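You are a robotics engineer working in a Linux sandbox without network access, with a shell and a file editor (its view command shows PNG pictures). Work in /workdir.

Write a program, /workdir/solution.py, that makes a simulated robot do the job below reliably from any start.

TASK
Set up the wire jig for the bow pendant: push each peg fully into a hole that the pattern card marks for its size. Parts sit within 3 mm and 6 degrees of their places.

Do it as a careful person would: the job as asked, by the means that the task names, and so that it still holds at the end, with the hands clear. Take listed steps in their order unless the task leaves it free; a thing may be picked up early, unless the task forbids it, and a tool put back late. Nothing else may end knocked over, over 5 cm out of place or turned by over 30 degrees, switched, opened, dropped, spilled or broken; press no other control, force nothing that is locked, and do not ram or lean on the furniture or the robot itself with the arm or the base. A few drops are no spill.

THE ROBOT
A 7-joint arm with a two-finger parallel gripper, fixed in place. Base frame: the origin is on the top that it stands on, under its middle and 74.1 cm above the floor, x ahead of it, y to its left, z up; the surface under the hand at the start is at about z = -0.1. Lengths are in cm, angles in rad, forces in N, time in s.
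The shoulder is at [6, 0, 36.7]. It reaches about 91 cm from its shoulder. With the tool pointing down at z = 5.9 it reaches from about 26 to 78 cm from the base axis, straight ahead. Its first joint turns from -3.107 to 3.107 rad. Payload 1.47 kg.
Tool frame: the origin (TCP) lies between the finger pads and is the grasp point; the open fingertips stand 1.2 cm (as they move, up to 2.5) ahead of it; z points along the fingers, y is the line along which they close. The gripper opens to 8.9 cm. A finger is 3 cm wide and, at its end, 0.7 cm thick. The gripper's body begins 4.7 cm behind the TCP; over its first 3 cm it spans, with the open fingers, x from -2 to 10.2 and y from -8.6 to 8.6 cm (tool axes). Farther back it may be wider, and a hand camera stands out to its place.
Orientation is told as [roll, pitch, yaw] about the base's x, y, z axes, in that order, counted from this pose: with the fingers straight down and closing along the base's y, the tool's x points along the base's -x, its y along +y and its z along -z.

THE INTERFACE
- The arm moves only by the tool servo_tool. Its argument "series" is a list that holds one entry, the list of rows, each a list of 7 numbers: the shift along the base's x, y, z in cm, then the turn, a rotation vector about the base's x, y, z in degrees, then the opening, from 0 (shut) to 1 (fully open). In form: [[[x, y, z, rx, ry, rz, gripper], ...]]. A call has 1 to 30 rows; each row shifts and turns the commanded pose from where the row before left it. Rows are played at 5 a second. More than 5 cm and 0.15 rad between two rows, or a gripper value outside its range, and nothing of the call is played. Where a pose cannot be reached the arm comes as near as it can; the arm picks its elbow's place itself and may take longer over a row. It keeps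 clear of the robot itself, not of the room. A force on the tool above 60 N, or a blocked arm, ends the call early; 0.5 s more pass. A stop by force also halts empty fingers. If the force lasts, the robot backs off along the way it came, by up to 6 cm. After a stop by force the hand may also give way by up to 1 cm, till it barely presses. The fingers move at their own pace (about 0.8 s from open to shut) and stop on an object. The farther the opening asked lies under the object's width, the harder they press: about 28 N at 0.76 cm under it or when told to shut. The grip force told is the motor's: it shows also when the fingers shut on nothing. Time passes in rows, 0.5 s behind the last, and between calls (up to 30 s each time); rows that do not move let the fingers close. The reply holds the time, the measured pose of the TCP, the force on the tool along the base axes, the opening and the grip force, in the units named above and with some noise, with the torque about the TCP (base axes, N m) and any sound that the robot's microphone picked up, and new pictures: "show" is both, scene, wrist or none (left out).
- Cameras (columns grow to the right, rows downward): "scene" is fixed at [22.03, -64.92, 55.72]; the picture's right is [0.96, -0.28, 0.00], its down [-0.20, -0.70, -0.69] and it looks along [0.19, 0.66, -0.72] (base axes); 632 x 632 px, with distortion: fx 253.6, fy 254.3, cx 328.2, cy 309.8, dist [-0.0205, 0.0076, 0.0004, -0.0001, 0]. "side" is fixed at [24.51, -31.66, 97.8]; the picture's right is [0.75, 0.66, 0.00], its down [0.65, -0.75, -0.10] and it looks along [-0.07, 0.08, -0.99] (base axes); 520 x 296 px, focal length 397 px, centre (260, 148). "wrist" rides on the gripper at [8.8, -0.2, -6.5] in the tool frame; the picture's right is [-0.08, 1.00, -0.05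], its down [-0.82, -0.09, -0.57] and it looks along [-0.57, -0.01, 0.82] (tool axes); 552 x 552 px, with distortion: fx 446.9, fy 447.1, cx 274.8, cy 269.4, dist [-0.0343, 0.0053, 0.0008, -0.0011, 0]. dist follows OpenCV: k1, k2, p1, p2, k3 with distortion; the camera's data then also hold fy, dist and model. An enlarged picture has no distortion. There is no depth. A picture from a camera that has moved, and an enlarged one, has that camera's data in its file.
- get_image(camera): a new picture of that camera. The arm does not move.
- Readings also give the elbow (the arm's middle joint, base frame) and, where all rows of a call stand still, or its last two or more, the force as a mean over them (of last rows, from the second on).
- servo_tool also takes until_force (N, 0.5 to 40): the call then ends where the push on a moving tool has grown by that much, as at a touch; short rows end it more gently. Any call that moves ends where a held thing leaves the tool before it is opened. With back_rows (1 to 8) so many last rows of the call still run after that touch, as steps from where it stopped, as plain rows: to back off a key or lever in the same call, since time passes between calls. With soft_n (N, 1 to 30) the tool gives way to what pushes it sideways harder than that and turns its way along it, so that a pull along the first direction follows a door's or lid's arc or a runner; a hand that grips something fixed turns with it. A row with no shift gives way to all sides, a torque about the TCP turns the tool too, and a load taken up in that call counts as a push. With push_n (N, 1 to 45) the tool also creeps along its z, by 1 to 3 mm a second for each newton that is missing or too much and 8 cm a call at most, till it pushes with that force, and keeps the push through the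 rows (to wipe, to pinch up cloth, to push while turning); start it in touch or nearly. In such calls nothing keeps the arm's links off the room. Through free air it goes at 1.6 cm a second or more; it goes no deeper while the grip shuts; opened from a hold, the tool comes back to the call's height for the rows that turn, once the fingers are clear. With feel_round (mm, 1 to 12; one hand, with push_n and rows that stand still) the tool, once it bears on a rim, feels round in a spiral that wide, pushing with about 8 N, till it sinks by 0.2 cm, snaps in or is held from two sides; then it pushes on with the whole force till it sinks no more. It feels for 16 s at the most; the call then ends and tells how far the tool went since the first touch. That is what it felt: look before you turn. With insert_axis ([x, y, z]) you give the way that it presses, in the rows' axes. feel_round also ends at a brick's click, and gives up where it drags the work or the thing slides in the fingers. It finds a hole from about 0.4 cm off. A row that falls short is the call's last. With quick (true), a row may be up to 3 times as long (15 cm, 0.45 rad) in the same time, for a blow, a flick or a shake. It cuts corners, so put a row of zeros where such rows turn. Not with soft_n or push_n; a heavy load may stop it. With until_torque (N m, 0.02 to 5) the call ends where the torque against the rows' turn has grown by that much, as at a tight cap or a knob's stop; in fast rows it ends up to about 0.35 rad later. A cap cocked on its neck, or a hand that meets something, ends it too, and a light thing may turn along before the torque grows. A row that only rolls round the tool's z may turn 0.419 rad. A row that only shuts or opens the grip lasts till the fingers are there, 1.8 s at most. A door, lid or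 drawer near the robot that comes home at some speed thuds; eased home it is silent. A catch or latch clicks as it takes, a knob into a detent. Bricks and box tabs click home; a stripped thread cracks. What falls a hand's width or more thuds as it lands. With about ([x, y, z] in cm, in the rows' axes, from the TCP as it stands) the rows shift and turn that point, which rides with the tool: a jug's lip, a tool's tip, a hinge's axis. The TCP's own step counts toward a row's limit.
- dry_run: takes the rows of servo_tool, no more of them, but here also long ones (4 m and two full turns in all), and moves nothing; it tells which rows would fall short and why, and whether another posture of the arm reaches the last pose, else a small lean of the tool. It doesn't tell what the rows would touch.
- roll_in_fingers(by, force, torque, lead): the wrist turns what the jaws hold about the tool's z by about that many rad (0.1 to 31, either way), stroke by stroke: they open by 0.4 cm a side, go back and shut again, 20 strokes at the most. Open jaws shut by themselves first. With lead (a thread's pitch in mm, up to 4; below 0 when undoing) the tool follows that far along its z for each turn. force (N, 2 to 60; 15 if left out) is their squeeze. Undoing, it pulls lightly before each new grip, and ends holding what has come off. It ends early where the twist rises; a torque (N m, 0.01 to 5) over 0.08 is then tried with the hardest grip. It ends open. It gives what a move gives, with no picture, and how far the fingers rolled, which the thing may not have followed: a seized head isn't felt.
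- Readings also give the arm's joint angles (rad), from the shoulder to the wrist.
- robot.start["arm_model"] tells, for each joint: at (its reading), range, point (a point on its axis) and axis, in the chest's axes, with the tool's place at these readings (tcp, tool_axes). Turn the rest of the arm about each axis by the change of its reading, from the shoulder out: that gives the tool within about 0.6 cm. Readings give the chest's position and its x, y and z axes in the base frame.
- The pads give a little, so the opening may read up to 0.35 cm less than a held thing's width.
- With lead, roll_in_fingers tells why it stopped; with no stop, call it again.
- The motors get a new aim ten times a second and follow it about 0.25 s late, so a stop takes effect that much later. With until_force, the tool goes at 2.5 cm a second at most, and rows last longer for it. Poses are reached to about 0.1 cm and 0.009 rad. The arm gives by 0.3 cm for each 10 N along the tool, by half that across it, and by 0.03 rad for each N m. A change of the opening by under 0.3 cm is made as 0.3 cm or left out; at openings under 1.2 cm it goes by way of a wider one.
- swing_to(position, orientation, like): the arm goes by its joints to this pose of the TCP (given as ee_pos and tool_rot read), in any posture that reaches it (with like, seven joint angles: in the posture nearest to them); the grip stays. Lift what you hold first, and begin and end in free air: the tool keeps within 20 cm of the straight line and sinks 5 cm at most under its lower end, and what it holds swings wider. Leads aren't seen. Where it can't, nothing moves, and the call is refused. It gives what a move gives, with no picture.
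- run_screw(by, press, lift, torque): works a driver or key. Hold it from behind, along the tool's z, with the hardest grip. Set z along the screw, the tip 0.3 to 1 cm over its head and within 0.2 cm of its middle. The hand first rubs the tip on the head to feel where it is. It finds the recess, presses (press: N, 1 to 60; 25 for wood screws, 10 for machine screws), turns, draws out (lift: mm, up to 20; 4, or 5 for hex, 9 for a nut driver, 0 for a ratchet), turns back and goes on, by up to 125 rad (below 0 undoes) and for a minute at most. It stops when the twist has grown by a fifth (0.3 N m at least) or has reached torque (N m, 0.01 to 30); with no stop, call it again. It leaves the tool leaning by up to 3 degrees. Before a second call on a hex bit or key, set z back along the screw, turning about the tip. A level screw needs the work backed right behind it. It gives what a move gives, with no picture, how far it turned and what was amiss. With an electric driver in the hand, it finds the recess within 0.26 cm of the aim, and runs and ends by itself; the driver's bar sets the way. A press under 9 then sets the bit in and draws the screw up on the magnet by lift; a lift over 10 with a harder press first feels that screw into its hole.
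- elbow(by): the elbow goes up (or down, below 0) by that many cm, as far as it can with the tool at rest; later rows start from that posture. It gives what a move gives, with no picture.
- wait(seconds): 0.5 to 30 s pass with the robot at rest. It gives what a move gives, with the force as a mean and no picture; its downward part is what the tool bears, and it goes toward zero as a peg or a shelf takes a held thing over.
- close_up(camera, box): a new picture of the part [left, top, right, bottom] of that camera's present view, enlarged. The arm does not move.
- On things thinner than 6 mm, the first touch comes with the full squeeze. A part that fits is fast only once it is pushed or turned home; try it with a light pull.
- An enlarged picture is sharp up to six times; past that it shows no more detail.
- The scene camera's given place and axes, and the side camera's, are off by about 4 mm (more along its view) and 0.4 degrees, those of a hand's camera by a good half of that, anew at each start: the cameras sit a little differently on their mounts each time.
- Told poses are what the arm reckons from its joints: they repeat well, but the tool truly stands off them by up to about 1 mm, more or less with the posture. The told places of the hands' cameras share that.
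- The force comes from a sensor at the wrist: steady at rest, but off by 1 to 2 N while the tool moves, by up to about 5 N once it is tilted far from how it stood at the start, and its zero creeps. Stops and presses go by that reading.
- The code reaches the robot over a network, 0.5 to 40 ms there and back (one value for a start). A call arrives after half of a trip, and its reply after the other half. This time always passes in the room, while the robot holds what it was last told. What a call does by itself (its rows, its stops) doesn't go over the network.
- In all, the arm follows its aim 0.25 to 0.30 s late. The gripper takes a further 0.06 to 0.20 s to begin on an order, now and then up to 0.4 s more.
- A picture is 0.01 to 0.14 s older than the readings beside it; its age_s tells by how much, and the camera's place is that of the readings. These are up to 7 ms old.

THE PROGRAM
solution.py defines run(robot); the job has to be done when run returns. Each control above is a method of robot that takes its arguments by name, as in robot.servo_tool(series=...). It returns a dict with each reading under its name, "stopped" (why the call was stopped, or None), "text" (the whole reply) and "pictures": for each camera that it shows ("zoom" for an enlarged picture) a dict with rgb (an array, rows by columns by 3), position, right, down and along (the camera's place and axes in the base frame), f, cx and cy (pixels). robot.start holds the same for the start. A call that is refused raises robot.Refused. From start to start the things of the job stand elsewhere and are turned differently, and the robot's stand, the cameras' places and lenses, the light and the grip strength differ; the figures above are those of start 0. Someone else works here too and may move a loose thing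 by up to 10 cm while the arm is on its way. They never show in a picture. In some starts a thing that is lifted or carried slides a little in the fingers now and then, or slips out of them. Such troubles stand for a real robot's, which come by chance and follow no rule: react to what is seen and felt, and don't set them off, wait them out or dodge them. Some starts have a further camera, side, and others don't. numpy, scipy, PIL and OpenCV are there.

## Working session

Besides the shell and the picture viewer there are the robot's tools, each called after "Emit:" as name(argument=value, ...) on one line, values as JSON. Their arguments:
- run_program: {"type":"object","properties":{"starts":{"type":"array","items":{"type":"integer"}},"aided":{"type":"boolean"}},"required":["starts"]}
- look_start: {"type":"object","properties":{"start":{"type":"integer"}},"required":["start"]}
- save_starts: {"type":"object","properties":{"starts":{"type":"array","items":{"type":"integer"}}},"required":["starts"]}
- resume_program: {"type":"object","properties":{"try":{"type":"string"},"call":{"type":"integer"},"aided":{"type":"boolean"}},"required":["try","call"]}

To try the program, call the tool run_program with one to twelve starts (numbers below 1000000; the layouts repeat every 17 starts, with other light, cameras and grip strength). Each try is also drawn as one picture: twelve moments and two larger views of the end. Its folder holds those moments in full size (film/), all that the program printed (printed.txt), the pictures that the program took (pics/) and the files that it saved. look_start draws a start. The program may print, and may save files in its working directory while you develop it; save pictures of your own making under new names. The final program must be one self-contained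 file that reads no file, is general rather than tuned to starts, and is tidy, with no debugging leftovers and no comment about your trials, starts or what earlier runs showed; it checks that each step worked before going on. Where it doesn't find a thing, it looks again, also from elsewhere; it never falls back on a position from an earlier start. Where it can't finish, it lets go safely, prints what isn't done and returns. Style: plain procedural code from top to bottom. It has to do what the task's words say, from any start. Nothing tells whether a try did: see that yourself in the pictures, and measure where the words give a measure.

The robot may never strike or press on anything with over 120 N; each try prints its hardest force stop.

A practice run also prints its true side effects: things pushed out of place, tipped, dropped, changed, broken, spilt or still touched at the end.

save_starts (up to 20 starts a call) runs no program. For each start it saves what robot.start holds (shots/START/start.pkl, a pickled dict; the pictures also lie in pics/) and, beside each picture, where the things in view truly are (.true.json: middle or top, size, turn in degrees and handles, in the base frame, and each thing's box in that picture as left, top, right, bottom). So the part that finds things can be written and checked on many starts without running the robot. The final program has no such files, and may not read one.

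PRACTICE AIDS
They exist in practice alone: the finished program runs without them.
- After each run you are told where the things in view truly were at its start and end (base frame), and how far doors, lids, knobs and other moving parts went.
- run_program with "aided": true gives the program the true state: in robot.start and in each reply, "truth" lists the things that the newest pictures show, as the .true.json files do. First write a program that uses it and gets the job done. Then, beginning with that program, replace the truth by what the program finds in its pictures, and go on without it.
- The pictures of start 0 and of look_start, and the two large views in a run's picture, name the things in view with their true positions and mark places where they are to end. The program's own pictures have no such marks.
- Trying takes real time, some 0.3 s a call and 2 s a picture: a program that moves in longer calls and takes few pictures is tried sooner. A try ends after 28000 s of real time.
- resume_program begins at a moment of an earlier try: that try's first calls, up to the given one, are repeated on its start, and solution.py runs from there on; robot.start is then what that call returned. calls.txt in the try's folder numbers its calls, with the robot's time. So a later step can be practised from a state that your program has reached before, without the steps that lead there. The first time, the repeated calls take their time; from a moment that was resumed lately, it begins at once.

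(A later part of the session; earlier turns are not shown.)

```bash
cd /workdir && cat src/p8*.py
```

```text
# ---------------------------------------------------------------- handling pegs

def note_release():
    """The peg has left the fingers: remember where to look for it."""
    spot = arm.position + arm.axes @ arm.held.middle
    world.last_spot, arm.held = np.r_[spot[:2], floor_under(spot[None]) + 1], None


def still_held():
    if arm.held is not None and arm.width < arm.opening + 0.35:
        trace("LOST", arm.width, arm.position)  # DEV
        note_release()
    return arm.held is not None


def hover_over(plan):
    return travel(plan.position + HOVER * UP, plan.axes, plan.joints)


def rise_to(height):
    for _ in range(3):
        if arm.position[2] < height - 0.2:
            move_by((height - arm.position[2]) * UP, step=1.0)


def lower_to(position, axes):
    """Come down onto a pose exactly; false if something is in the way."""
    return move_to(position, axes, step=0.5, until_force=4) and settle(position, axes)


def let_go():
    if still_held():
        note_release()
        set_opening(arm.width + LET_GO)


def pick_up(peg, grip):
    """Check from above that the peg is still there, take hold of it and lift it."""
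    DEV.tag = "pick"  # DEV
    trace("PICK", peg.size, peg.middle, peg.axis, "cost", grip.cost, "seat", in_hand(peg, grip.position, grip.axes).middle, peg.axis @ grip.axes, grip.joints)  # DEV
    world.failed_grips.append((peg.middle, grip.axes))
    world.misfits.clear()
    set_opening(grip.opening)
    if not hover_over(grip):
        trace("NO WAY")  # DEV
        return False
    shot, held = take_shot(), in_hand(peg, grip.position, grip.axes)
    glimpse = fit_peg(peg, [shot], (0.1, 0.04))
    seen = fit_peg(peg, peg.shots + [shot] * 3, (0.05, 0.025))
    trace("  glimpse", glimpse.match, glimpse.views, glimpse.middle - peg.middle, true_near(peg))  # DEV
    if glimpse.views > 0.3 and (glimpse.match < 0.35 or norm(glimpse.middle - seen.middle) > 0.45):
        trace("GONE")  # DEV
        return False
    if norm(seen.axis - peg.axis) > 0.2:
        trace("TURNED")  # DEV
        return False
    axes = turn_onto(peg.axis, seen.axis) @ grip.axes
    position = seen.middle - axes @ held.middle
    position[2] = grip.position[2]
    if lower_to(position + 2.2 * UP, axes):
        move_to(position, axes, step=0.25, until_force=3)
    trace("  down", arm.position - position, true_near(seen))  # DEV
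    if norm(position - arm.position) < 0.3:
        set_opening(grip.width - 0.8)
        if abs(arm.width - grip.width) < 0.3:
            arm.held = in_hand(seen, arm.position, arm.axes)
            arm.held.middle[1] = held.middle[1]
            world.loose = [other for other in world.loose if other is not peg]
        else:
            trace("WIDTH", arm.width, grip.width, arm.force)  # DEV
            set_opening(grip.opening)
    rise_to(grip.position[2] + HOVER)
    if still_held():
        world.failed_grips.pop()
    return still_held()


def nudge(peg):
    """Push a peg that can't be gripped to where there is more room; tell whether it was tried."""
    plan = plan_nudge(peg)
    set_opening(SHUT)
    trace("NUDGE", peg.middle, plan)  # DEV
    if plan is None or not hover_over(plan):
        return False
    if lower_to(plan.position + UP, plan.axes):
        move_to(plan.position, plan.axes, step=0.2, until_force=3)
        move_by(plan.stroke, step=0.3, until_force=4)
    rise_to(plan.position[2] + HOVER)
    look_closely(peg.middle + 0.4 * plan.stroke)
    return True


def push_down(force):
    """Lower the upright held peg until it meets that force; how far its tip is in the plate."""
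    def depth():
        return world.plate.middle[2] - tip_of(in_room(held, arm.position, arm.axes))[2]

    held = arm.held
    left = min(pin_free(held.middle, held.axis), PIN_LENGTH * world.scale) - depth()
    if left > 0.12:
        move_by(-(left + 0.3 + 0.03 * force) * UP, step=0.07, until_force=force)
        trace("  push", force, depth(), arm.force)  # DEV
    return depth() if still_held() else 0.0


def touch_plate(spot):
    """Set the held peg's tip lightly on a spot of the plate; how deep it gets there."""
    axes = turn_onto(arm.axes @ arm.held.axis, UP) @ arm.axes
    above = spot - axes @ tip_of(arm.held) + 0.4 * UP
    rise_to(above[2])
    lower_to(above, axes)
    return push_down(3.5) if still_held() else 0.0


def sink_into(spot):
    """How deep the pin gets at this spot; under a light push a hole's chamfer draws it in."""
    depth = touch_plate(spot)
    for _ in range(2):
        if 0.06 < depth < 0.3:
            depth = push_down(6)
    return depth


def feel_tip(hole):
    """Touch the plate beside a hole; with a picture, that tells exactly where the pin's tip is."""
    shifts = world.plate.pitch / 2 * heading(circle(8))
    balls = np.vstack([finger_balls(arm.width), hand_balls(arm.width)])
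    room = gap_of(arm.position + shifts[:, None] + balls[:, :3] @ arm.axes.T, balls[:, 3],
                  all_peg_solids() + card_solids())
    touch_plate(world.plate.holes[hole] + shifts[np.argmax(room)])
    if not still_held():
        return False
    DEV.tag = "touch"  # DEV
    shot = take_shot()
    see_held(shot)
    tip = tip_of(in_room(arm.held, shot.tool, shot.tool_axes))
    sight = unit(tip - eye_of(shot)[0])
    way = sight * sight[2] + 0.1 * UP
    arm.held.middle += way * (world.plate.middle[2] - tip[2]) / way[2] @ shot.tool_axes
    trace("  ON PLATE", world.plate.middle[2] - tip[2], true_near(in_room(arm.held, shot.tool, shot.tool_axes)))  # DEV
    follow_plate([shot])
    return abs(world.plate.middle[2] - tip[2]) < 0.7


def can_go_in():
    return still_held() and pin_free(arm.held.middle, arm.held.axis) > 0.42


def carry_to_hole():
    """Bring the held peg over an open hole and check both there; return the plan, or None."""
    holes, plate_is_checked = free_holes(arm.held.size), False
    for _ in range(4):
        plan = plan_insertion(holes) if holes and can_go_in() else None
        if plan is None:
            trace("  no insertion", can_go_in())  # DEV
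            return None
        if not hover_over(plan) and still_held():
            trace("  NO WAY TO HOLE")  # DEV
            world.failed_holes.append(plan.hole)
        elif still_held():
            DEV.tag = "hole"  # DEV
            shot, tip = take_shot(), tip_of(arm.held)
            see_held(shot)
            trace("  over", HOLE_NAMES[plan.hole], true_near(in_room(arm.held, shot.tool, shot.tool_axes)), arm.joints)  # DEV
            if follow_plate([shot]) or plate_is_checked:
                if norm(tip_of(arm.held) - tip) < 0.35:
                    return plan
            elif look_at_plate():
                plate_is_checked = True
            else:
                return None
    return None


def insert():
    """Set the held peg's pin into a hole marked for it, and leave it there."""
    plan = carry_to_hole()
    if plan is None:
        return False
    middle, closing = world.plate.holes[plan.hole], plan.axes[:, 1] * [1, 1, 0]
    is_in = sink_into(middle) > MOUTH_DEPTH + 0.04  # the tip's height hasn't been felt yet
    for offsets in HOLE_SEARCHES:
        if not is_in and can_go_in() and feel_tip(plan.hole):
            is_in = any(can_go_in() and sink_into(middle + offset) > MOUTH_DEPTH
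                        for offset in offsets @ np.array([np.cross(closing, UP), closing]))
    if is_in:
        let_go()
        world.placed.add(plan.hole)
    else:
        trace("INSERT FAILED")  # DEV
        world.failed_holes.append(plan.hole)
    rise_to(plan.position[2] + HOVER)
    return is_in


def set_down(grip):
    """Put the held peg on a bare spot, or else back where it was."""
    for attempt in range(4):
        plan = still_held() and (plan_set_down() if attempt < 3 else grip)
        if plan and hover_over(plan):
            break
    if not still_held():
        return
    start = arm.position
    if move_by((1.0 - HOVER) * UP, step=0.5, until_force=3):
        for _ in range(15):
            if not move_by(-2.4 * UP, step=0.08, until_force=2.5):
                break
    let_go()
    rise_to(start[2])


def bear_down(home):
    """Push harder and harder on what is under the tool; true if it ends firmly at that height."""
    rest(2)
    unloaded = arm.force
    if move_by(-1.7 * UP, step=0.08, until_force=2.5) or arm.position[2] > home + 0.72:
        return False
    start, asked, push, yielded_at = arm.position, np.zeros(3), np.zeros(3), 12
    way = PUSH_LEAN * unit((arm.pivots[0] - start) * [1, 1, 0]) - UP
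    for _ in range(26):
        before, shift = arm.position[2], 0.2 * way + 0.03 * push * [1, 1, 0]
        asked += shift
        if play([np.r_[shift / 2, 0, 0, 0]] * 2 + [np.zeros(6)] * 2)["stopped"]:
            return False
        height, push = arm.position[2] - home, arm.force - unloaded
        trace("  press", height, push, arm.position - start)  # DEV
        if arm.position[2] < before - 0.04:
            yielded_at = max(yielded_at, push[2])
        is_home = -0.45 < height < 0.1 and push[2] > yielded_at + 8
        if is_home or push[2] > 52 or height < -0.45 or norm((arm.position - start)[:2]) > 0.55:
            break
    trace("  PRESSED", is_home, height, yielded_at, push[2], arm.position - start)  # DEV
    move_by(arm.position - start - asked, step=0.6)
    return is_home


def press_home(hole):
    """Push on a peg's top with the fingertips, and feel that its head is down on the plate."""
    set_opening(SHUT)
    plan = plan_press(hole)
    if plan is None or not hover_over(plan):
        trace("NO PRESS POSE")  # DEV
        return False
    for _ in range(2):
        is_home = lower_to(plan.position + 1.2 * UP, plan.axes) and bear_down(plan.position[2])
        rise_to(plan.position[2] + HOVER)
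        if is_home:
            world.pressed.add(hole)
            return True
    trace("PRESS FAILED")  # DEV
    world.placed.remove(hole)
    world.misfits.add(hole)
    return False


# ---------------------------------------------------------------- the job

def is_on_plate(peg):
    return distance_to(plate_solid(), np.r_[peg.middle[:2], world.table + 0.5]) < 0


def failures_at(spot):
    return sum(norm(middle - spot) < 1.5 for middle, _ in world.failed_grips)


def needed_pegs():
    """The pegs that are still to be moved; fallen ones first, while there is room."""
    return sorted((peg for peg in world.loose if free_holes(peg.size) or is_on_plate(peg)),
                  key=lambda peg: (failures_at(peg.middle), not is_on_plate(peg),
                                   peg.axis[2] > 0.99, norm(peg.middle - arm.position)))


def next_grip():
    """The next peg with a grip on it, or without one if it has to be looked at first."""
    for peg in needed_pegs():
        grip = plan_grip(peg) if peg.is_sure else None
        if grip is not None or not peg.is_sure:
            return peg, grip
        trace("NO GRIP", peg.size, peg.middle, peg.axis)  # DEV
    return None, None


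def move_pegs():
    """Bring over peg after peg, until none is left or something isn't as expected."""
    for _ in range(3 * len(world.pattern)):
        if not all([press_home(hole) for hole in world.placed - world.pressed]):
            return
        count, misses = len(world.loose), len(world.failed_holes)
        peg, grip = next_grip()
        if peg is None:
            if any(nudge(peg) for peg in needed_pegs()):
                continue
            return
        world.last_spot = peg.middle
        if grip is not None and pick_up(peg, grip):
            if insert():
                continue
            set_down(grip)
        elif grip is not None and failures_at(peg.middle) > 1:
            return
        look_closely(world.last_spot)
        if len(world.loose) < count or len(world.failed_holes) > misses:
            return


def set_up_jig():
    """Do the job; return what kept it from being done, or None."""
    if not locate_plate():
        return "the jig plate wasn't found, so no peg is set"
    if not read_card():
        return "the pattern card couldn't be read, so no peg is set"
    if not measure_jig():
        return "the jig plate couldn't be measured, so no peg is set"
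    for rounds_left in range(12, -1, -1):
        if not survey():
            return "the jig plate was lost from view"
        if len(world.pressed) == len(world.pattern):
            return None
        if rounds_left:
            move_pegs()
    return "not every peg could be found and set"


def run(robot):
    set_up_arm(robot)
    vars(world).update(
        plate=None, card=None, pattern={}, table=0.0, scale=1.0, shots=[], blocks=[], loose=[],
        clutter=[box([0, 0, 0], [200, 200, 5.5])], placed=set(), pressed=set(), misfits=set(),
        failed_grips=[], failed_holes=[], dice=np.random.default_rng(0))
    try:
        trouble = set_up_jig()
    except robot.Refused as refusal:
        trouble = f"the robot refused a move ({refusal})"
    if world.plate is not None:
        look_at(world.plate.middle, 40)
    trace("END", trouble, time.time() - DEV.t0, time.process_time())  # DEV
    if trouble is None:
        print(f"All {len(world.pattern)} pegs are pushed home in their marked holes.")
        return
    print(f"Not done: {trouble}.")
    for hole in sorted(set(world.pattern) - world.pressed):
        print(f"{HOLE_NAMES[hole]} has no {SIZE_NAMES[world.pattern[hole]]} peg pushed home.")
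```

```bash
cd /workdir && cat src/p4*.py src/p5*.py
```

```text
# ---------------------------------------------------------------- getting to know the jig

def bench_axes():
    """The level directions along the row of things, and from the robot toward the card."""
    across = world.plate.axes[:, 1]
    back = across * np.sign(across @ (world.plate.middle - arm.pivots[0]))
    return np.cross(back, UP), back


def locate_plate():
    for shot in look_around():
        world.plate = find_plate(shot)
        if world.plate is not None:
            world.table = world.plate.middle[2] - PLATE_SIZE[2]
            return True
    return False


def read_card():
    """Look at the card until two views agree on the pattern."""
    side, back = bench_axes()
    guess = grid_record([*(world.plate.middle + 22 * back + 12 * UP),
                         math.atan2(side[1], side[0]), CARD_PITCH], CARD_SLOPE)
    patterns = []
    for distance, slant, shift in ((42, 0.25, 0), (42, -0.25, 0), (48, 0, 0), (46, 0.5, 8),
                                   (46, -0.5, -8), (36, 0, 0), (54, 0.2, 0), (54, -0.2, 0)):
        shot = look_at(guess.middle - UP + shift * side, distance, back - 0.9 * UP + slant * side)
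        card = shot and find_card(shot, guess)
        if card is not None:
            guess, pattern = card, read_pattern(shot, card)
            if pattern and pattern in patterns:
                world.card, world.pattern = card, pattern
                return True
            patterns.append(pattern)
    return False


def feel_plate_height():
    """Touch the plate's top with the fingertips, as the camera tells depth less well."""
    set_opening(1.6)
    axes = np.array([yawed(yaw) @ TOOL_DOWN for yaw in circle(12)])
    for offset in ((0, 0, 0), (-6, 0, 0), (6, 0, 0)):
        spot = world.plate.middle + world.plate.axes @ offset
        above = spot + (PAD_END + 7) * UP
        joints, fits = inverse(np.tile(above, (len(axes), 1)), axes)
        fits &= body_gap(inverse(np.tile(above - 7 * UP, (len(axes), 1)), axes, joints)[0],
                         arm.width, stand_solids() + card_solids()) > 1.5
        best = np.argmin(norm(joints - arm.joints) + 100 * ~fits)
        if not (fits[best] and travel(above, axes[best], joints[best])):
            continue
        touched = move_by(-5.5 * UP, until_force=6) and not move_by(-3 * UP, step=0.1, until_force=3)
        height = arm.position[2] - PAD_END
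        trace("felt", touched, height, spot[2], arm.force)  # DEV
        move_to(above, axes[best])
        if touched and abs(height - spot[2]) < 1.2:
            return height
    return None


def measure_jig():
    """Find the plate's exact place, height and size, and with them the camera's mount."""
    for first in world.plate.yaw + np.array([0, 0.4, 0.8]):
        views = zip(heading(first + circle(8)), (0.55, 0.1) * 4, (20, 28, 27, 24) * 2)
        shots = list(filter(None, [look_at(world.plate.middle, distance, slant * way - UP)
                                   for way, slant, distance in views]))
        height = feel_plate_height() if calibrate(shots) else None
        if height is not None and calibrate(shots, height):
            return True
    return False


# ---------------------------------------------------------------- matching outlines

def segments(shot, path):
    """Middles, doubled directions and lengths that a path's pieces have in a picture."""
    pixels = project(shot, path)
    dx, dy = np.moveaxis(np.diff(pixels, axis=-2), -1, 0)
    return ((pixels[..., 1:, :] + pixels[..., :-1, :]) / 2,
            unit(np.stack([dx * dx - dy * dy, 2 * dx * dy], -1)), np.hypot(dx, dy))


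def edge_match(shot, path, roughly=False):
    """For each piece of a path: 1 on an edge along it, 0 on nothing, -1 on an edge across it."""
    middles, directions, _ = segments(shot, path)
    return (sample(shot.wide_edges if roughly else shot.edges, middles) * directions).sum(-1)


def shows(shot, points, solids):
    return in_view(shot, project(shot, points)) & ~hidden(points, eye_of(shot)[0], solids)


def screens():
    """The big things that can hide a peg."""
    return stand_solids()[:1] + card_solids()[:1] + [plate_solid()] + world.blocks + world.clutter


def rim_of(half):
    """A path round the top of a box, from the box's middle."""
    ends = np.array([[-1, -1, 1], [1, -1, 1], [1, 1, 1], [-1, 1, 1], [-1, -1, 1]]) * half
    return np.vstack([np.linspace(a, b, 16, endpoint=False) for a, b in zip(ends, ends[1:])]
                     + [ends[-1]])


def fit_box(solid, shots):
    """The box set onto its outline, how well that matches and in how many views it shows."""
    rim = solid.centre + rim_of(solid.half) @ solid.axes.T
    seen = [shows(shot, rim[1:], screens()[:2]) for shot in shots]
    moves = 0.25 * NUDGES
    for _ in range(6):
        centres, axes = solid.centre + moves[:, :3], turn(moves[:, 3:4] * UP / 7) @ solid.axes
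        halves = solid.half * (1 + moves[:, 4:] / solid.half[0])
        paths = centres[:, None] + (rim_of(1) * halves[:, None]) @ np.swapaxes(axes, 1, 2)
        totals = sum(edge_match(shot, paths) @ part for shot, part in zip(shots, seen) if part.any())
        best = np.argmax(totals)
        solid, moves = box(centres[best], halves[best], axes[best]), 0.65 * moves
    return solid, np.max(totals) / (np.sum(seen) + 1), np.sum(seen) / len(rim)


def edge_map(shots, points):
    """The pictures' mean edge field on a level raster that is turned as the plate is."""
    field, views = np.zeros(points.shape[:2] + (2,)), np.full(points.shape[:2], 1.0)
    ways = 0.01 * heading(world.plate.yaw + circle(8)[:4, None, None]) * [[-1], [1]]
    for shot in shots:
        seen = shows(shot, points, screens()[:2])
        if seen.any():
            matches = edge_match(shot, points[seen][:, None] + ways)[..., 0]
            field[seen] += (matches[:2] - matches[2:]).T / 2
            views += seen
    return blur(field / views[..., None], 0.8)


def find_boxes(shots, sizes, taken):
    """Boxes of about one of these sizes on the table, other than the taken ones."""
    step = 0.25
    middle = np.r_[world.plate.middle[:2], world.table + np.mean(sizes, axis=0)[2]]
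    points = flat_points(middle, world.plate.axes, (64, 34), step)
    field = edge_map(shots, points)
    shapes = list(itertools.product(np.array(sizes) / 2, circle(120)[:60]))
    scores, choices = np.zeros(field.shape[:2]), np.zeros(field.shape[:2], int)
    for index, (half, yaw) in enumerate(shapes):
        rim, reach = rim_of(half) @ yawed(yaw).T, int(norm(half) / step) + 1
        columns, rows = (np.round((rim[1:] + rim[:-1]) / 2 / step).astype(int) + reach).T[:2]
        kernel = np.zeros((2 * reach + 1, 2 * reach + 1))
        kernel[rows, columns] = np.repeat([1, -1, 1, -1], 16) / 64
        score = cv2.filter2D(np.float32(field @ heading(2 * yaw)[:2]), -1, kernel)
        choices[score > scores], scores = index, np.maximum(score, scores)
    found = []
    for row, column in list(zip(*peaks(scores, 6, 0.15)))[:60]:
        half, yaw = shapes[choices[row, column]]
        solid = box(points[row, column] - half[2] * UP, half, yawed(world.plate.yaw + yaw))
        inner = solid.centre + rim_of(half * [0.7, 0.7, 0]) @ solid.axes.T
        if all(distance_to(other, inner).min() > 0 for other in taken + found):
            solid, match, views = fit_box(solid, shots)
            trace("box", solid.centre, solid.half * 2, round(scores[row, column], 2), round(match, 2), round(views, 1))  # DEV
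            if match > 0.55 and views > 1.7:
                found.append(solid)
    return found


# ---------------------------------------------------------------- finding pegs

def make_peg(size, middle, axis):
    """A peg by the middle of its head and the direction from its pin to its head."""
    return Record(size=size, middle=middle, axis=axis, radius=HEAD_RADII[size] * world.scale)


def axes_about(axis):
    across = unit(np.cross(UP, axis) if abs(axis[2]) < 0.999 else np.cross(axis, [1.0, 0, 0]))
    return np.column_stack([np.cross(across, axis), across, axis])


def peg_solids(peg):
    """Head and pin."""
    head, pin, thin = np.array([HEAD_LENGTH / 2, PIN_LENGTH / 2, PIN_RADIUS]) * world.scale
    axes = axes_about(peg.axis)
    return [box(peg.middle, [peg.radius, peg.radius, head], axes, is_round=True),
            box(peg.middle - (head + pin) * peg.axis, [thin, thin, pin], axes, is_round=True)]


def cylinder_outlines(middles, axes, radius, half, eye, bevels=(0, BEVEL)):
    """Paths over what shows of cylinders: the near end, a side, half the far end, a side."""
    toward = eye - middles
    along = (toward * axes).sum(-1, keepdims=True)
    out = toward - along * axes
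    edge = np.arccos(np.minimum(radius / norm(out), 1))[:, None]
    angles = (edge * np.r_[np.ones(22), np.linspace(1, -1, 9), -np.ones(6)]
              + np.r_[circle(16), np.zeros(21)])[..., None]
    levels = np.r_[np.ones(16), np.linspace(1, -1, 7), -np.ones(7), np.linspace(-1, 1, 7)][:, None]
    levels, out = levels * np.sign(along)[:, None], unit(out)
    radii = np.reshape(radius, (-1, 1, 1)) - bevels[0] * (levels == -1) - bevels[1] * (levels == 1)
    spokes = np.cos(angles) * out[:, None] + np.sin(angles) * np.cross(axes, out)[:, None]
    return middles[:, None] + half * levels * axes[:, None] + radii * spokes


def peg_outlines(peg, middles, axes, eye):
    head, pin, thin = np.array([HEAD_LENGTH / 2, PIN_LENGTH / 2, PIN_RADIUS]) * world.scale
    return [cylinder_outlines(middles, axes, peg.radius, head, eye),
            cylinder_outlines(middles - (head + pin) * axes, axes, thin, pin, eye, (CHAMFER, 0))]


def outline_weights(peg, shot, solids):
    """The share that each piece has of a peg's outline in a picture; nought where it is hidden."""
    eye, points, weights = eye_of(shot)[0], [], []
    paths = peg_outlines(peg, peg.middle[None], peg.axis[None], eye)
    for (path,), other_part in zip(paths, peg_solids(peg)[::-1]):
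        points.append((path[1:] + path[:-1]) / 2)
        rays = points[-1] + np.linspace(-2, 2, 21)[:, None, None] * unit(eye - points[-1])
        is_free = (distance_to(other_part, rays) > 0.04).all(0)
        weights.append(segments(shot, path)[2] * OUTLINE_WEIGHTS * is_free)
    return np.hstack(weights) / np.sum(weights) * shows(shot, np.vstack(points), solids)


def views_of(peg, shots, solids):
    """The pictures in which a good part of the peg's outline shows, each with its weights."""
    views = [(shot, outline_weights(peg, shot, solids)) for shot in shots
             if in_view(shot, project(shot, peg.middle))]
    return [(shot, weights) for shot, weights in views if weights.sum() > 0.45]


def peg_match(peg, middles, axes, views, roughly=False):
    """How well outlines of poses near the peg's match, and in how many full views it shows."""
    total, count = np.zeros(len(middles)), 1e-6
    for shot, weights in views:
        paths = peg_outlines(peg, middles, axes, eye_of(shot)[0])
        total += np.hstack([edge_match(shot, path, roughly) for path in paths]) @ weights
        count += weights.sum()
    return total / count, count


def has_its_colour(peg, shots):
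    """Small pegs are gold, though their tops glare; medium ones are black, large ones white."""
    inside = peg.middle + 0.5 * peg.radius * NUDGES[::9, :3]
    colours = np.vstack([(colour_at(shot, project(shot, inside)) - shot.usual)
                         [shows(shot, inside, screens())] for shot in shots] + [np.zeros(3)])
    yellow, bright = colours[:, 0] - colours[:, 2], np.median(colours[:, 1])
    if peg.size == SMALL:
        return np.quantile(yellow, 0.7) > 0.25
    return np.quantile(yellow, 0.4) < 0.3 and (bright < -0.2 if peg.size == MEDIUM else bright > -0.35)


def floor_under(points):
    """The height of the table, the plate or the block under each point."""
    heights = np.full(points.shape[:-1], world.table)
    for solid in [plate_solid()] + world.blocks + world.clutter:
        inside = (np.abs((points - solid.centre) @ solid.axes) < solid.half)[..., :2].all(-1)
        heights[inside] = solid.centre[2] + solid.half[2]
    return heights


def depths_of(radius, axes):
    """How far the head and the pin reach down from the head's middle."""
    upright, level = axes[..., 2] * world.scale, norm(axes[..., :2])
    return (HEAD_LENGTH / 2 * np.abs(upright) + radius * level,
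            (HEAD_LENGTH / 2 + PIN_LENGTH) * upright + PIN_RADIUS * level)


def oddness(radius, middles, axes):
    """What speaks against poses: floating, sinking where there is no hole, leaning, pin up."""
    floor, (head, pin) = floor_under(middles), depths_of(radius, axes)
    height, lowest = middles[:, 2] - floor, np.maximum(head, pin)
    off_floor = np.maximum(height - lowest, np.where(floor > world.table, head, lowest) - height)
    lean = np.minimum(np.abs(axes[:, 2]), norm(axes[:, :2]))
    return (0.4 * np.maximum(off_floor - 0.05, 0) + 0.2 * np.minimum(lean, 0.25)
            + 0.2 * (axes[:, 2] < -0.7) * (floor > world.table))


def fit_peg(peg, shots, steps=(0.2, 0.1, 0.06, 0.03)):
    """The resting peg set onto its outlines, with its match and the number of its views."""
    solids = screens()
    for step in steps:
        views = views_of(peg, shots, solids)
        for _ in range(4):
            middles = peg.middle + step * FEW_NUDGES[:, :3]
            axes = unit(peg.axis + step * FEW_NUDGES[:, 3:] @ axes_about(peg.axis)[:, :2].T)
            matches, count = peg_match(peg, middles, axes, views, roughly=step > 0.09)
            matches -= oddness(peg.radius, middles, axes)
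            best = np.argmax(matches)
            peg = make_peg(peg.size, middles[best], axes[best])
            if best == 0:
                break
    peg.match, peg.views, peg.shots = matches[best], count, [shot for shot, _ in views]
    if abs(peg.axis[2]) > 0.99 or abs(peg.axis[2]) < 0.12:
        peg.axis = unit(peg.axis * ([0, 0, 1] if abs(peg.axis[2]) > 0.5 else [1, 1, 0]))
    return peg


def busy_spots(shots, middle, half):
    """Spots on the floor where the pictures show edges of several directions close together."""
    spots = flat_points(middle, world.plate.axes, half, 0.25).reshape(-1, 3)
    spots[:, 2] = floor_under(spots)
    total, views = np.zeros(len(spots)), np.zeros(len(spots))
    for shot in shots:
        edges = shot.edges * (norm(shot.edges) > 0.4)[..., None]
        busy = blur(norm(edges), 9) - norm(blur(edges, 9))
        seen = shows(shot, spots + 1.2 * UP, screens())
        total[seen] += sample(busy, project(shot, spots[seen] + 1.2 * UP))
        views += seen
    return spots[(views >= 2) & (total > 0.07 * views)]


def likely_pegs(shots, spots):
    """For each spot the resting peg whose head matches best there, best first."""
    poses = [(UP, PIN_LENGTH), (-UP, 0)] + [(way, 0) for way in heading(circle(16)[:8])]
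    poses += [(unit(way + 0.8 * UP), 0) for way in heading(circle(10))]
    sizes = np.repeat(range(3), len(poses))
    axes, lifts = (np.array(column * 3) for column in zip(*poses))
    radii, half = np.array(HEAD_RADII)[sizes] * world.scale, HEAD_LENGTH * world.scale / 2
    rises = np.outer(lifts * world.scale + depths_of(radii, axes)[0], UP)
    tiles = np.unique(np.floor(spots / [3, 3, 0.1]), axis=0, return_inverse=True)[1].ravel()
    solids, ranked = screens(), []
    for tile in set(tiles):
        places = spots[tiles == tile]
        middle = places.mean(0)
        total, views = np.zeros((len(places), len(axes))), np.full(len(places), 0.4)
        for shot in shots:
            seen = shows(shot, places + 1.2 * UP, solids)
            if seen.any():
                outlines = cylinder_outlines(middle + rises, axes, radii, half, eye_of(shot)[0])
                pixels, directions, lengths = segments(shot, outlines)
                lengths *= OUTLINE_WEIGHTS
                directions *= (lengths / lengths.sum(1, keepdims=True))[..., None]
                shifts = project(shot, places[seen] + 1.2 * UP) - project(shot, middle + 1.2 * UP)
                edges = sample(shot.wide_edges, np.float32(pixels) + np.float32(shifts)[:, None, None])
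                total[seen] += np.einsum("sokc,okc->so", edges, np.float32(directions))
                views += seen
        ranked += zip(total.max(1) / views, places, total.argmax(1))
    ranked.sort(key=lambda entry: -entry[0])
    return [make_peg(sizes[pose], place + rises[pose], axes[pose])
            for match, place, pose in ranked if match > 0.23]


def best_pose(guess, shots):
    """Fit a guess and, if it's at all like a peg, the other ways that one could rest there."""
    peg = fit_peg(guess, shots)
    if peg.match < 0.28:
        return peg
    floor = np.r_[peg.middle[:2], floor_under(peg.middle[None])]
    fits = [peg]
    for size in range(3):
        other = make_peg(size, peg.middle, peg.axis)
        if has_its_colour(other, shots):
            head, pin = depths_of(other.radius, UP)
            poses = [(pin, UP), (head, UP if floor[2] > world.table else -UP)]
            if abs(peg.axis[2]) < 1:
                level = unit(peg.axis * [1, 1, 0])
                poses += [(other.radius, end * level) for end in (1, -1)]
                poses += [(peg.middle[2] - floor[2], unit(end * level + slant * UP))
                          for end in (1, -1) for slant in (0.8, -0.5)]
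            fits += [fit_peg(make_peg(size, floor + height * UP, axis), shots) for height, axis in poses]
    return max(fits, key=lambda fit: fit.match + 0.03 * min(fit.views, 3) + has_its_colour(fit, shots))


def find_pegs(shots, middle, half):
    """The pegs that the pictures show within a patch of the table, and what may be further ones."""
    pegs, doubts, tried = [], [], []
    for guess in likely_pegs(shots, busy_spots(shots, middle, half)):
        if (any(norm(guess.middle - other.middle) < 0.6 for other in tried)
                or any(norm(guess.middle - peg.middle) < peg.radius + 0.55 for peg in pegs)):
            continue
        tried.append(guess)
        peg = best_pose(guess, shots)
        others = screens() + [peg_solids(other)[0] for other in pegs]
        is_apart = all(distance_to(other, peg.middle) > 0.6 * peg.radius for other in others)
        if is_apart and peg.match > 0.3 and has_its_colour(peg, shots):
            (pegs if peg.match > 0.53 and peg.views > 1.5 else doubts).append(peg)
    return pegs, sorted(doubts, key=lambda doubt: -doubt.match * min(doubt.views, 2.5))


def in_room(held, position, axes):
    return make_peg(held.size, position + axes @ held.middle, axes @ held.axis)


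def in_hand(peg, position, axes):
    return make_peg(peg.size, (peg.middle - position) @ axes, peg.axis @ axes)


def tip_of(peg):
    return peg.middle - (HEAD_LENGTH / 2 + PIN_LENGTH) * world.scale * peg.axis


def see_held(shot):
    """Correct how the peg is thought to sit between the pads, in which it may have slid."""
    shot = Record(**{**vars(shot), "clear": np.full_like(shot.clear, 255)})
    before, closing = in_room(arm.held, shot.tool, shot.tool_axes), shot.tool_axes[:, 1]
    sight = unit(before.middle - eye_of(shot)[0])
    ways = np.array([unit(np.cross(closing, sight)), closing, sight])

    def best_move(near, spans, roughly=False):
        steps = lattice(*(np.linspace(-1, 1, count) for count in (17, 5, 3, 15)))
        moves = near + np.unique(steps * spans, axis=0)
        middles, axes = before.middle + moves[:, :3] @ ways, turn(moves[:, 3:] * closing) @ before.axis
        peg = make_peg(before.size, middles[len(moves) // 2], axes[len(moves) // 2])
        peg.radius *= 0.975  # its sides sink into the pads
        matches = peg_match(peg, middles, axes, views_of(peg, [shot], []), roughly)[0]
        best = np.argmax(matches - 0.1 * norm(moves))
        return matches[best], moves[best]

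    match, move = best_move([0, 0, 0.2, 0], [0.12, 0.08, 0.2, 0])
    move[2] = 0
    slid_match, slide = best_move(best_move(0, [1.0, 0.08, 0.5, 0.8], roughly=True)[1],
                                  [0.12, 0.04, 0.15, 0.12])
    trace("  held", match, move, slid_match, slide)  # DEV
    if slid_match > match + (0.05 if abs(slide[0]) > 0.15 else 0.14):
        match, move = slid_match, slide * [1, 1, 0.5, 1]
    if match > 0.35:
        peg = make_peg(before.size, before.middle + move[:3] @ ways, turn(move[3] * closing) @ before.axis)
        arm.held = in_hand(peg, shot.tool, shot.tool_axes)
```

```bash
cd /workdir && cat src/p7*.py dev/hooks.py dev/waytest.py ed.py sum.py lg.sh; ls runs dev
```

```text
# ---------------------------------------------------------------- keeping track of the table

def views_round(spot, distance, count):
    shots = []
    for way in heading(circle(count) + world.dice.uniform(0, 2 * math.pi)):
        shots += filter(None, [look_at(spot, distance, 0.4 * way - UP, unlike=shots)])
    return shots


def follow_plate(shots):
    """Refine the plate's place from pictures; false if it isn't where it was."""
    sightings = [sight_dots(shot, world.plate) for shot in shots]
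    expected = sum(in_view(shot, project(shot, world.plate.holes)).sum() for shot in shots)
    if sum(which.sum() for _, which, _ in sightings) < max(5, 0.2 * expected):
        trace("PLATE few", [w.sum() for _, w, _ in sightings], expected)  # DEV
        return False
    plate = fit_grid(world.plate, sightings, [0, 1, 3])
    misses = np.hstack([norm(project(shot, plate.holes[which]) - pixels)
                        for shot, which, pixels in sightings])
    trace("  plate", len(misses), expected, np.median(misses), plate.middle - world.plate.middle)  # DEV
    if np.median(misses) > 2 or norm(plate.holes - world.plate.holes).max() > 0.3:
        return False
    world.plate = plate
    return True


def look_at_plate():
    """Pictures of the plate from three sides, after finding it anew; none if it is gone."""
    side, back = bench_axes()
    for distance, way in zip((28, 36, 36, 36, 36, 44), (0, -back, side, -side, back, 0)):
        shot = look_at(world.plate.middle + 6 * way, distance)
        plate = shot and find_plate(shot)
        if plate and plate.axes[:, 0] @ world.plate.axes[:, 0] > 0:
            world.plate = fit_grid(world.plate, [sight_dots(shot, plate)], [0, 1, 3])
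        if shot and follow_plate([shot]):
            shots = [shot] + views_round(world.plate.middle, 28, 2)
            if follow_plate(shots) and rim_fits(world.plate, shots):
                return shots
    return []


def is_missing(peg, shots):
    match, views = peg_match(peg, peg.middle[None], peg.axis[None], views_of(peg, shots, screens()), True)
    if views < 0.8 or match[0] < 0.45: trace("  SEATED?", peg.size, match, views)  # DEV
    return views > 0.8 and match[0] < 0.3


def note_pegs(pegs, close_spot=None):
    """Sort pegs into those that stand in a hole marked for them and the loose ones."""
    for peg in pegs:
        hole = int(np.argmin(norm(world.plate.holes - peg.middle)))
        depth = world.plate.middle[2] - tip_of(peg)[2]
        is_over = norm((peg.middle - world.plate.holes[hole])[:2]) < 0.7
        is_in = is_over and peg.axis[2] > 0.95 and depth > MOUTH_DEPTH
        if is_in and world.pattern.get(hole) == peg.size and hole not in world.misfits:
            world.placed.add(hole)
        elif not (is_over and hole in world.placed):
            trace("  loose", peg.size, peg.middle, peg.axis, peg.match, peg.views)  # DEV
            leans = 0 < abs(peg.axis[2]) < 0.99
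            seen_closely = close_spot is not None and norm(peg.middle - close_spot) < 4
            peg.is_sure = seen_closely or (peg.views > 2.8 and peg.match > 0.55 and not leans)
            world.loose.append(peg)


def is_short_of(size):
    return sum(peg.size == size for peg in world.loose) < len(open_holes(size))


def check_doubts(doubts, pegs):
    """While a peg is missing, look closely at what is most like one."""
    known = [peg.middle for peg in pegs]
    for _ in range(4):
        doubts = [doubt for doubt in doubts if all(norm(doubt.middle - spot) > 2.5 for spot in known)
                  and is_short_of(doubt.size)]
        if doubts:
            trace("DOUBT", doubts[0].size, doubts[0].middle, doubts[0].match, doubts[0].views)  # DEV
            look_closely(doubts[0].middle)
            known += [peg.middle for peg in doubts[:1] + world.loose]


def survey():
    """Find out afresh where everything is, looking farther out while a peg is missing."""
    DEV.tag = "survey"  # DEV
    world.clutter = [box([0, 0, world.table], [200, 200, 5.5])]
    shots = look_at_plate()
    if not shots:
        return False
    world.clutter, unknown = [], world.clutter
    world.blocks, world.loose, world.shots = [], [], shots
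    world.placed = {hole for hole in world.placed if not is_missing(seated(hole), shots)}
    world.pressed &= world.placed
    trace("survey placed", len(world.placed), len(world.pressed))  # DEV
    side, back = bench_axes()
    for places in SURVEY_RINGS:
        if not any(map(is_short_of, range(3))):
            break
        world.clutter = unknown
        for along, across in places + world.dice.uniform(-1.5, 1.5, 2):
            shots += filter(None, [look_at(world.plate.middle + along * side + across * back, 28)])
        taken = stand_solids() + card_solids()[:2] + [plate_solid()]
        world.blocks = find_boxes(shots, [BLOCK_SIZE * world.scale], taken)
        world.clutter = find_boxes(shots, ANVIL_SIZES, taken + world.blocks)
        trace("boxes", [b.centre for b in world.blocks + world.clutter])  # DEV
        world.clutter += [box(anvil.centre + 2.6 * UP, [2.6, 2.6, 1.6], anvil.axes)
                          for anvil in world.clutter]
        world.loose = []
        pegs, doubts = find_pegs(shots, world.plate.middle, (68, 38))
        note_pegs(pegs)
        check_doubts(doubts, pegs)
    return True


def look_closely(spot):
    """Find the pegs round a spot anew in close views."""
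    DEV.tag = "close"  # DEV
    world.loose.append(make_peg(LARGE, spot, UP))
    pegs = find_pegs(views_round(spot, 22, 3), spot, (11, 11))[0]
    world.loose = [old for old in world.loose if norm(old.middle - spot) > 4]
    note_pegs([peg for peg in pegs if all(norm(old.middle - peg.middle) > 1.1 for old in world.loose)],
              spot)

import pickle, time, copy, os, sys
DEV = Record(calls=-1, n=0, tag='', t0=time.time(), truth={}, log=None)
np.set_printoptions(precision=2, suppress=True, linewidth=170)
def trace(*a):
    if DEV.log is None: DEV.log = open('log.txt', 'w')
    print(f'[{DEV.n}]', *[round(float(x), 2) if isinstance(x, (float, np.floating)) else x for x in a], file=DEV.log, flush=True)
def keep(picture):
    os.makedirs('k', exist_ok=True)
    a = {k: v for k, v in vars(arm).items() if k != 'robot'}
    w = {k: v for k, v in vars(world).items() if k not in ('shots','bare')}
    w['loose'] = [Record(**{k: v for k, v in vars(p).items() if k != 'shots'}) for p in w.get('loose', [])]
    p = dict(picture); p['rgb'] = cv2.imencode('.png', picture['rgb'])[1]
    pickle.dump(dict(picture=p, arm=a, world=w, tag=DEV.tag, call=DEV.calls, truth=DEV.truth), open(f'k/{DEV.n:03d}.pkl', 'wb'))
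    DEV.n += 1
_take_readings = take_readings
def take_readings(reply):
    DEV.calls += 1
    if reply.get('truth'): DEV.truth = reply['truth']
    if reply.get('sound'): trace('SOUND', reply['sound'])
    if reply.get('stopped') and 'grown' not in reply['stopped'] and 'touch' not in reply['stopped']: trace('STOP', reply['stopped'][:150])
    return _take_readings(reply)
def true_near(peg):
    T = [t for t in DEV.truth if t['name'].endswith(' peg')]
    if not T: return ''
    c = peg.middle - 0.45 * world.scale * peg.axis
    t = min(T, key=lambda t: norm(c - t['centre']))
    return f"err {c - t['centre']} tilt {math.degrees(math.acos(np.clip(peg.axis[2], -1, 1))):.0f}/{t['tilt']}"
_keep = keep
def keep(picture):
    _keep(picture)
    if DEV.n > 300: trace('END guard', time.time() - DEV.t0); raise SystemError('picture guard')
exec(open('/workdir/dev/off.py').read())
R=[]
for run,n,a,w,goal in pickle.load(open('/workdir/dev/ways.pkl','rb')):
    vars(arm).update(a); vars(world).update(w); t=time.process_time(); way=plan_way(goal); t=time.process_time()-t
    if way is None: print('none',run,n,round(t,1),arm.joints,goal); continue
    J=np.vstack([np.linspace(a,b,20) for a,b in zip([arm.joints]+way,way)]); P,A,_,_=forward(J); P=P+A@arm.held.middle
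    over=distance_to(box(world.card.middle,[21,8,100],yawed(world.card.yaw)),P).min()
    R.append((P[:,2].max()-world.table,over<0.5,len(way),t,norm(np.diff(P,axis=0)).sum()))
    if R[-1][0]>19: print(run,n,np.array(R[-1]),arm.joints,goal)
R=np.array(R); print(len(R),'height pct',np.percentile(R[:,0],[25,50,75,90,97]),'means',R.mean(0),'max',R.max(0))
import glob,re
def rep(old,new):
    hits=[f for f in glob.glob('/workdir/src/p*.py') if old in open(f).read()]
    assert len(hits)==1,(hits,old)
    s=open(hits[0]).read(); assert s.count(old)==1,(s.count(old),old)
    open(hits[0],'w').write(s.replace(old,new))
def fn(name,new):
    """replace a whole top-level function"""
    pat=re.compile(r'^def '+name+r'\(.*?(?=^\S|\Z)',re.S|re.M)
    hits=[f for f in glob.glob('/workdir/src/p*.py') if re.search(r'^def '+name+r'\(',open(f).read(),re.M)]
    assert len(hits)==1,(hits,name)
    s=open(hits[0]).read(); i=re.search(r'^def '+name+r'\(',s,re.M).start()
    m=re.search(r'^\S',s[i+4:][s[i+4:].index('\n'):],re.M)
    j=len(s) if m is None else i+4+s[i+4:].index('\n')+m.start()
    body=new.strip('\n')+('\n' if m is None else '\n\n\n') if new.strip() else ''
    s=s[:i]+body+s[j:]
    open(hits[0],'w').write(s.rstrip('\n')+'\n')
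import sys,re,glob,pickle,collections,numpy as np,math
PAT={'s':'A3 A7 D1 D9 E4 E6','m':'A5 C5 D3 D7','l':'B2 B8'}
for d in sys.argv[1:]:
    L=open(d+'/log.txt').read().split('\n'); c=collections.Counter()
    for l in L:
        if 'as was asked' in l: continue
        m=re.match(r'\[\d+\] +((?:[A-Z][A-Z?]+ ?)+|survey|no insertion|set down)',l)
        if m: c[m.group(1).strip()]+=1
    P=[l.split() for l in L if 'PRESSED' in l]
    print(d,dict(c),[l for l in L if 'END' in l])
    print('   press',' '.join(f'{p[3]}/{float(p[4]):.0f}'+('' if p[2]=='True' else '!') for p in P))
    for f in sorted(glob.glob(d+'/k/*.pkl'))[::-1][:4]:
        T=pickle.load(open(f,'rb'))['truth']; pl=[t for t in T if 'plate' in t['name']]
        if not pl: continue
        pl=pl[0]; y=math.radians(pl['yaw']); R=np.array([[math.cos(y),-math.sin(y)],[math.sin(y),math.cos(y)]]); s=pl['size'][0]/23.1; o=[]
        for t in T:
            if t['name'].endswith(' peg'):
                u=(np.array(t['centre'][:2])-pl['centre'][:2])@R/(2.2*s); col,row=round(u[0])+5,2-round(u[1])
                n=('ABCDE'[row] if 0<=row<5 else '?')+str(col)
                o.append(f"{t['name'][0]}{n}{'' if n in PAT[t['name'][0]] else '!!!'}:{t['centre'][2]-pl['foot_top_z'][1]:.1f}/{t['tilt']}")
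        print('  ',len(o),' '.join(o)); break
#!/bin/sh
# usage: lg.sh rundir [pattern to drop]
sed 's/  */ /g; s/\[ /[/g; s/ \]/]/g; s/\(\.[0-9][0-9]\)[0-9]*/\1/g' $1/log.txt | grep -Ev "box|loose|as was asked| plate [0-9]${2:+|$2}"
dev:
b1.py
b2.py
b3.py
b4.py
base.py
bb.py
closetest.py
collect.py
e1.py
e2.py
e3.py
e4.py
geo.py
heldtest.py
hooks.py
off.py
pegtest.py
plantest.py
surveytest.py
waydata.py
ways.pkl
waytest.py

runs:
002_start0
003_start0
005_start1
006_start0
006_start10
006_start11
006_start12
006_start2
006_start3
006_start4
006_start5
006_start6
006_start7
006_start8
006_start9
007_start0
008_start0
009_start0
010_start0
010_start9
011_start0
012_start0
013_start0
013_start1
013_start2
013_start5
014_start5
015_start5
016_start5
017_start5
018_start5
019_start3
019_start4
019_start5
019_start6
019_start7
019_start8
020_start0
020_start10
020_start11
020_start12
020_start13
020_start14
020_start15
020_start16
021_start16
022_start16
023_start100
023_start101
023_start102
023_start103
023_start104
023_start105
023_start106
023_start107
023_start108
023_start109
```

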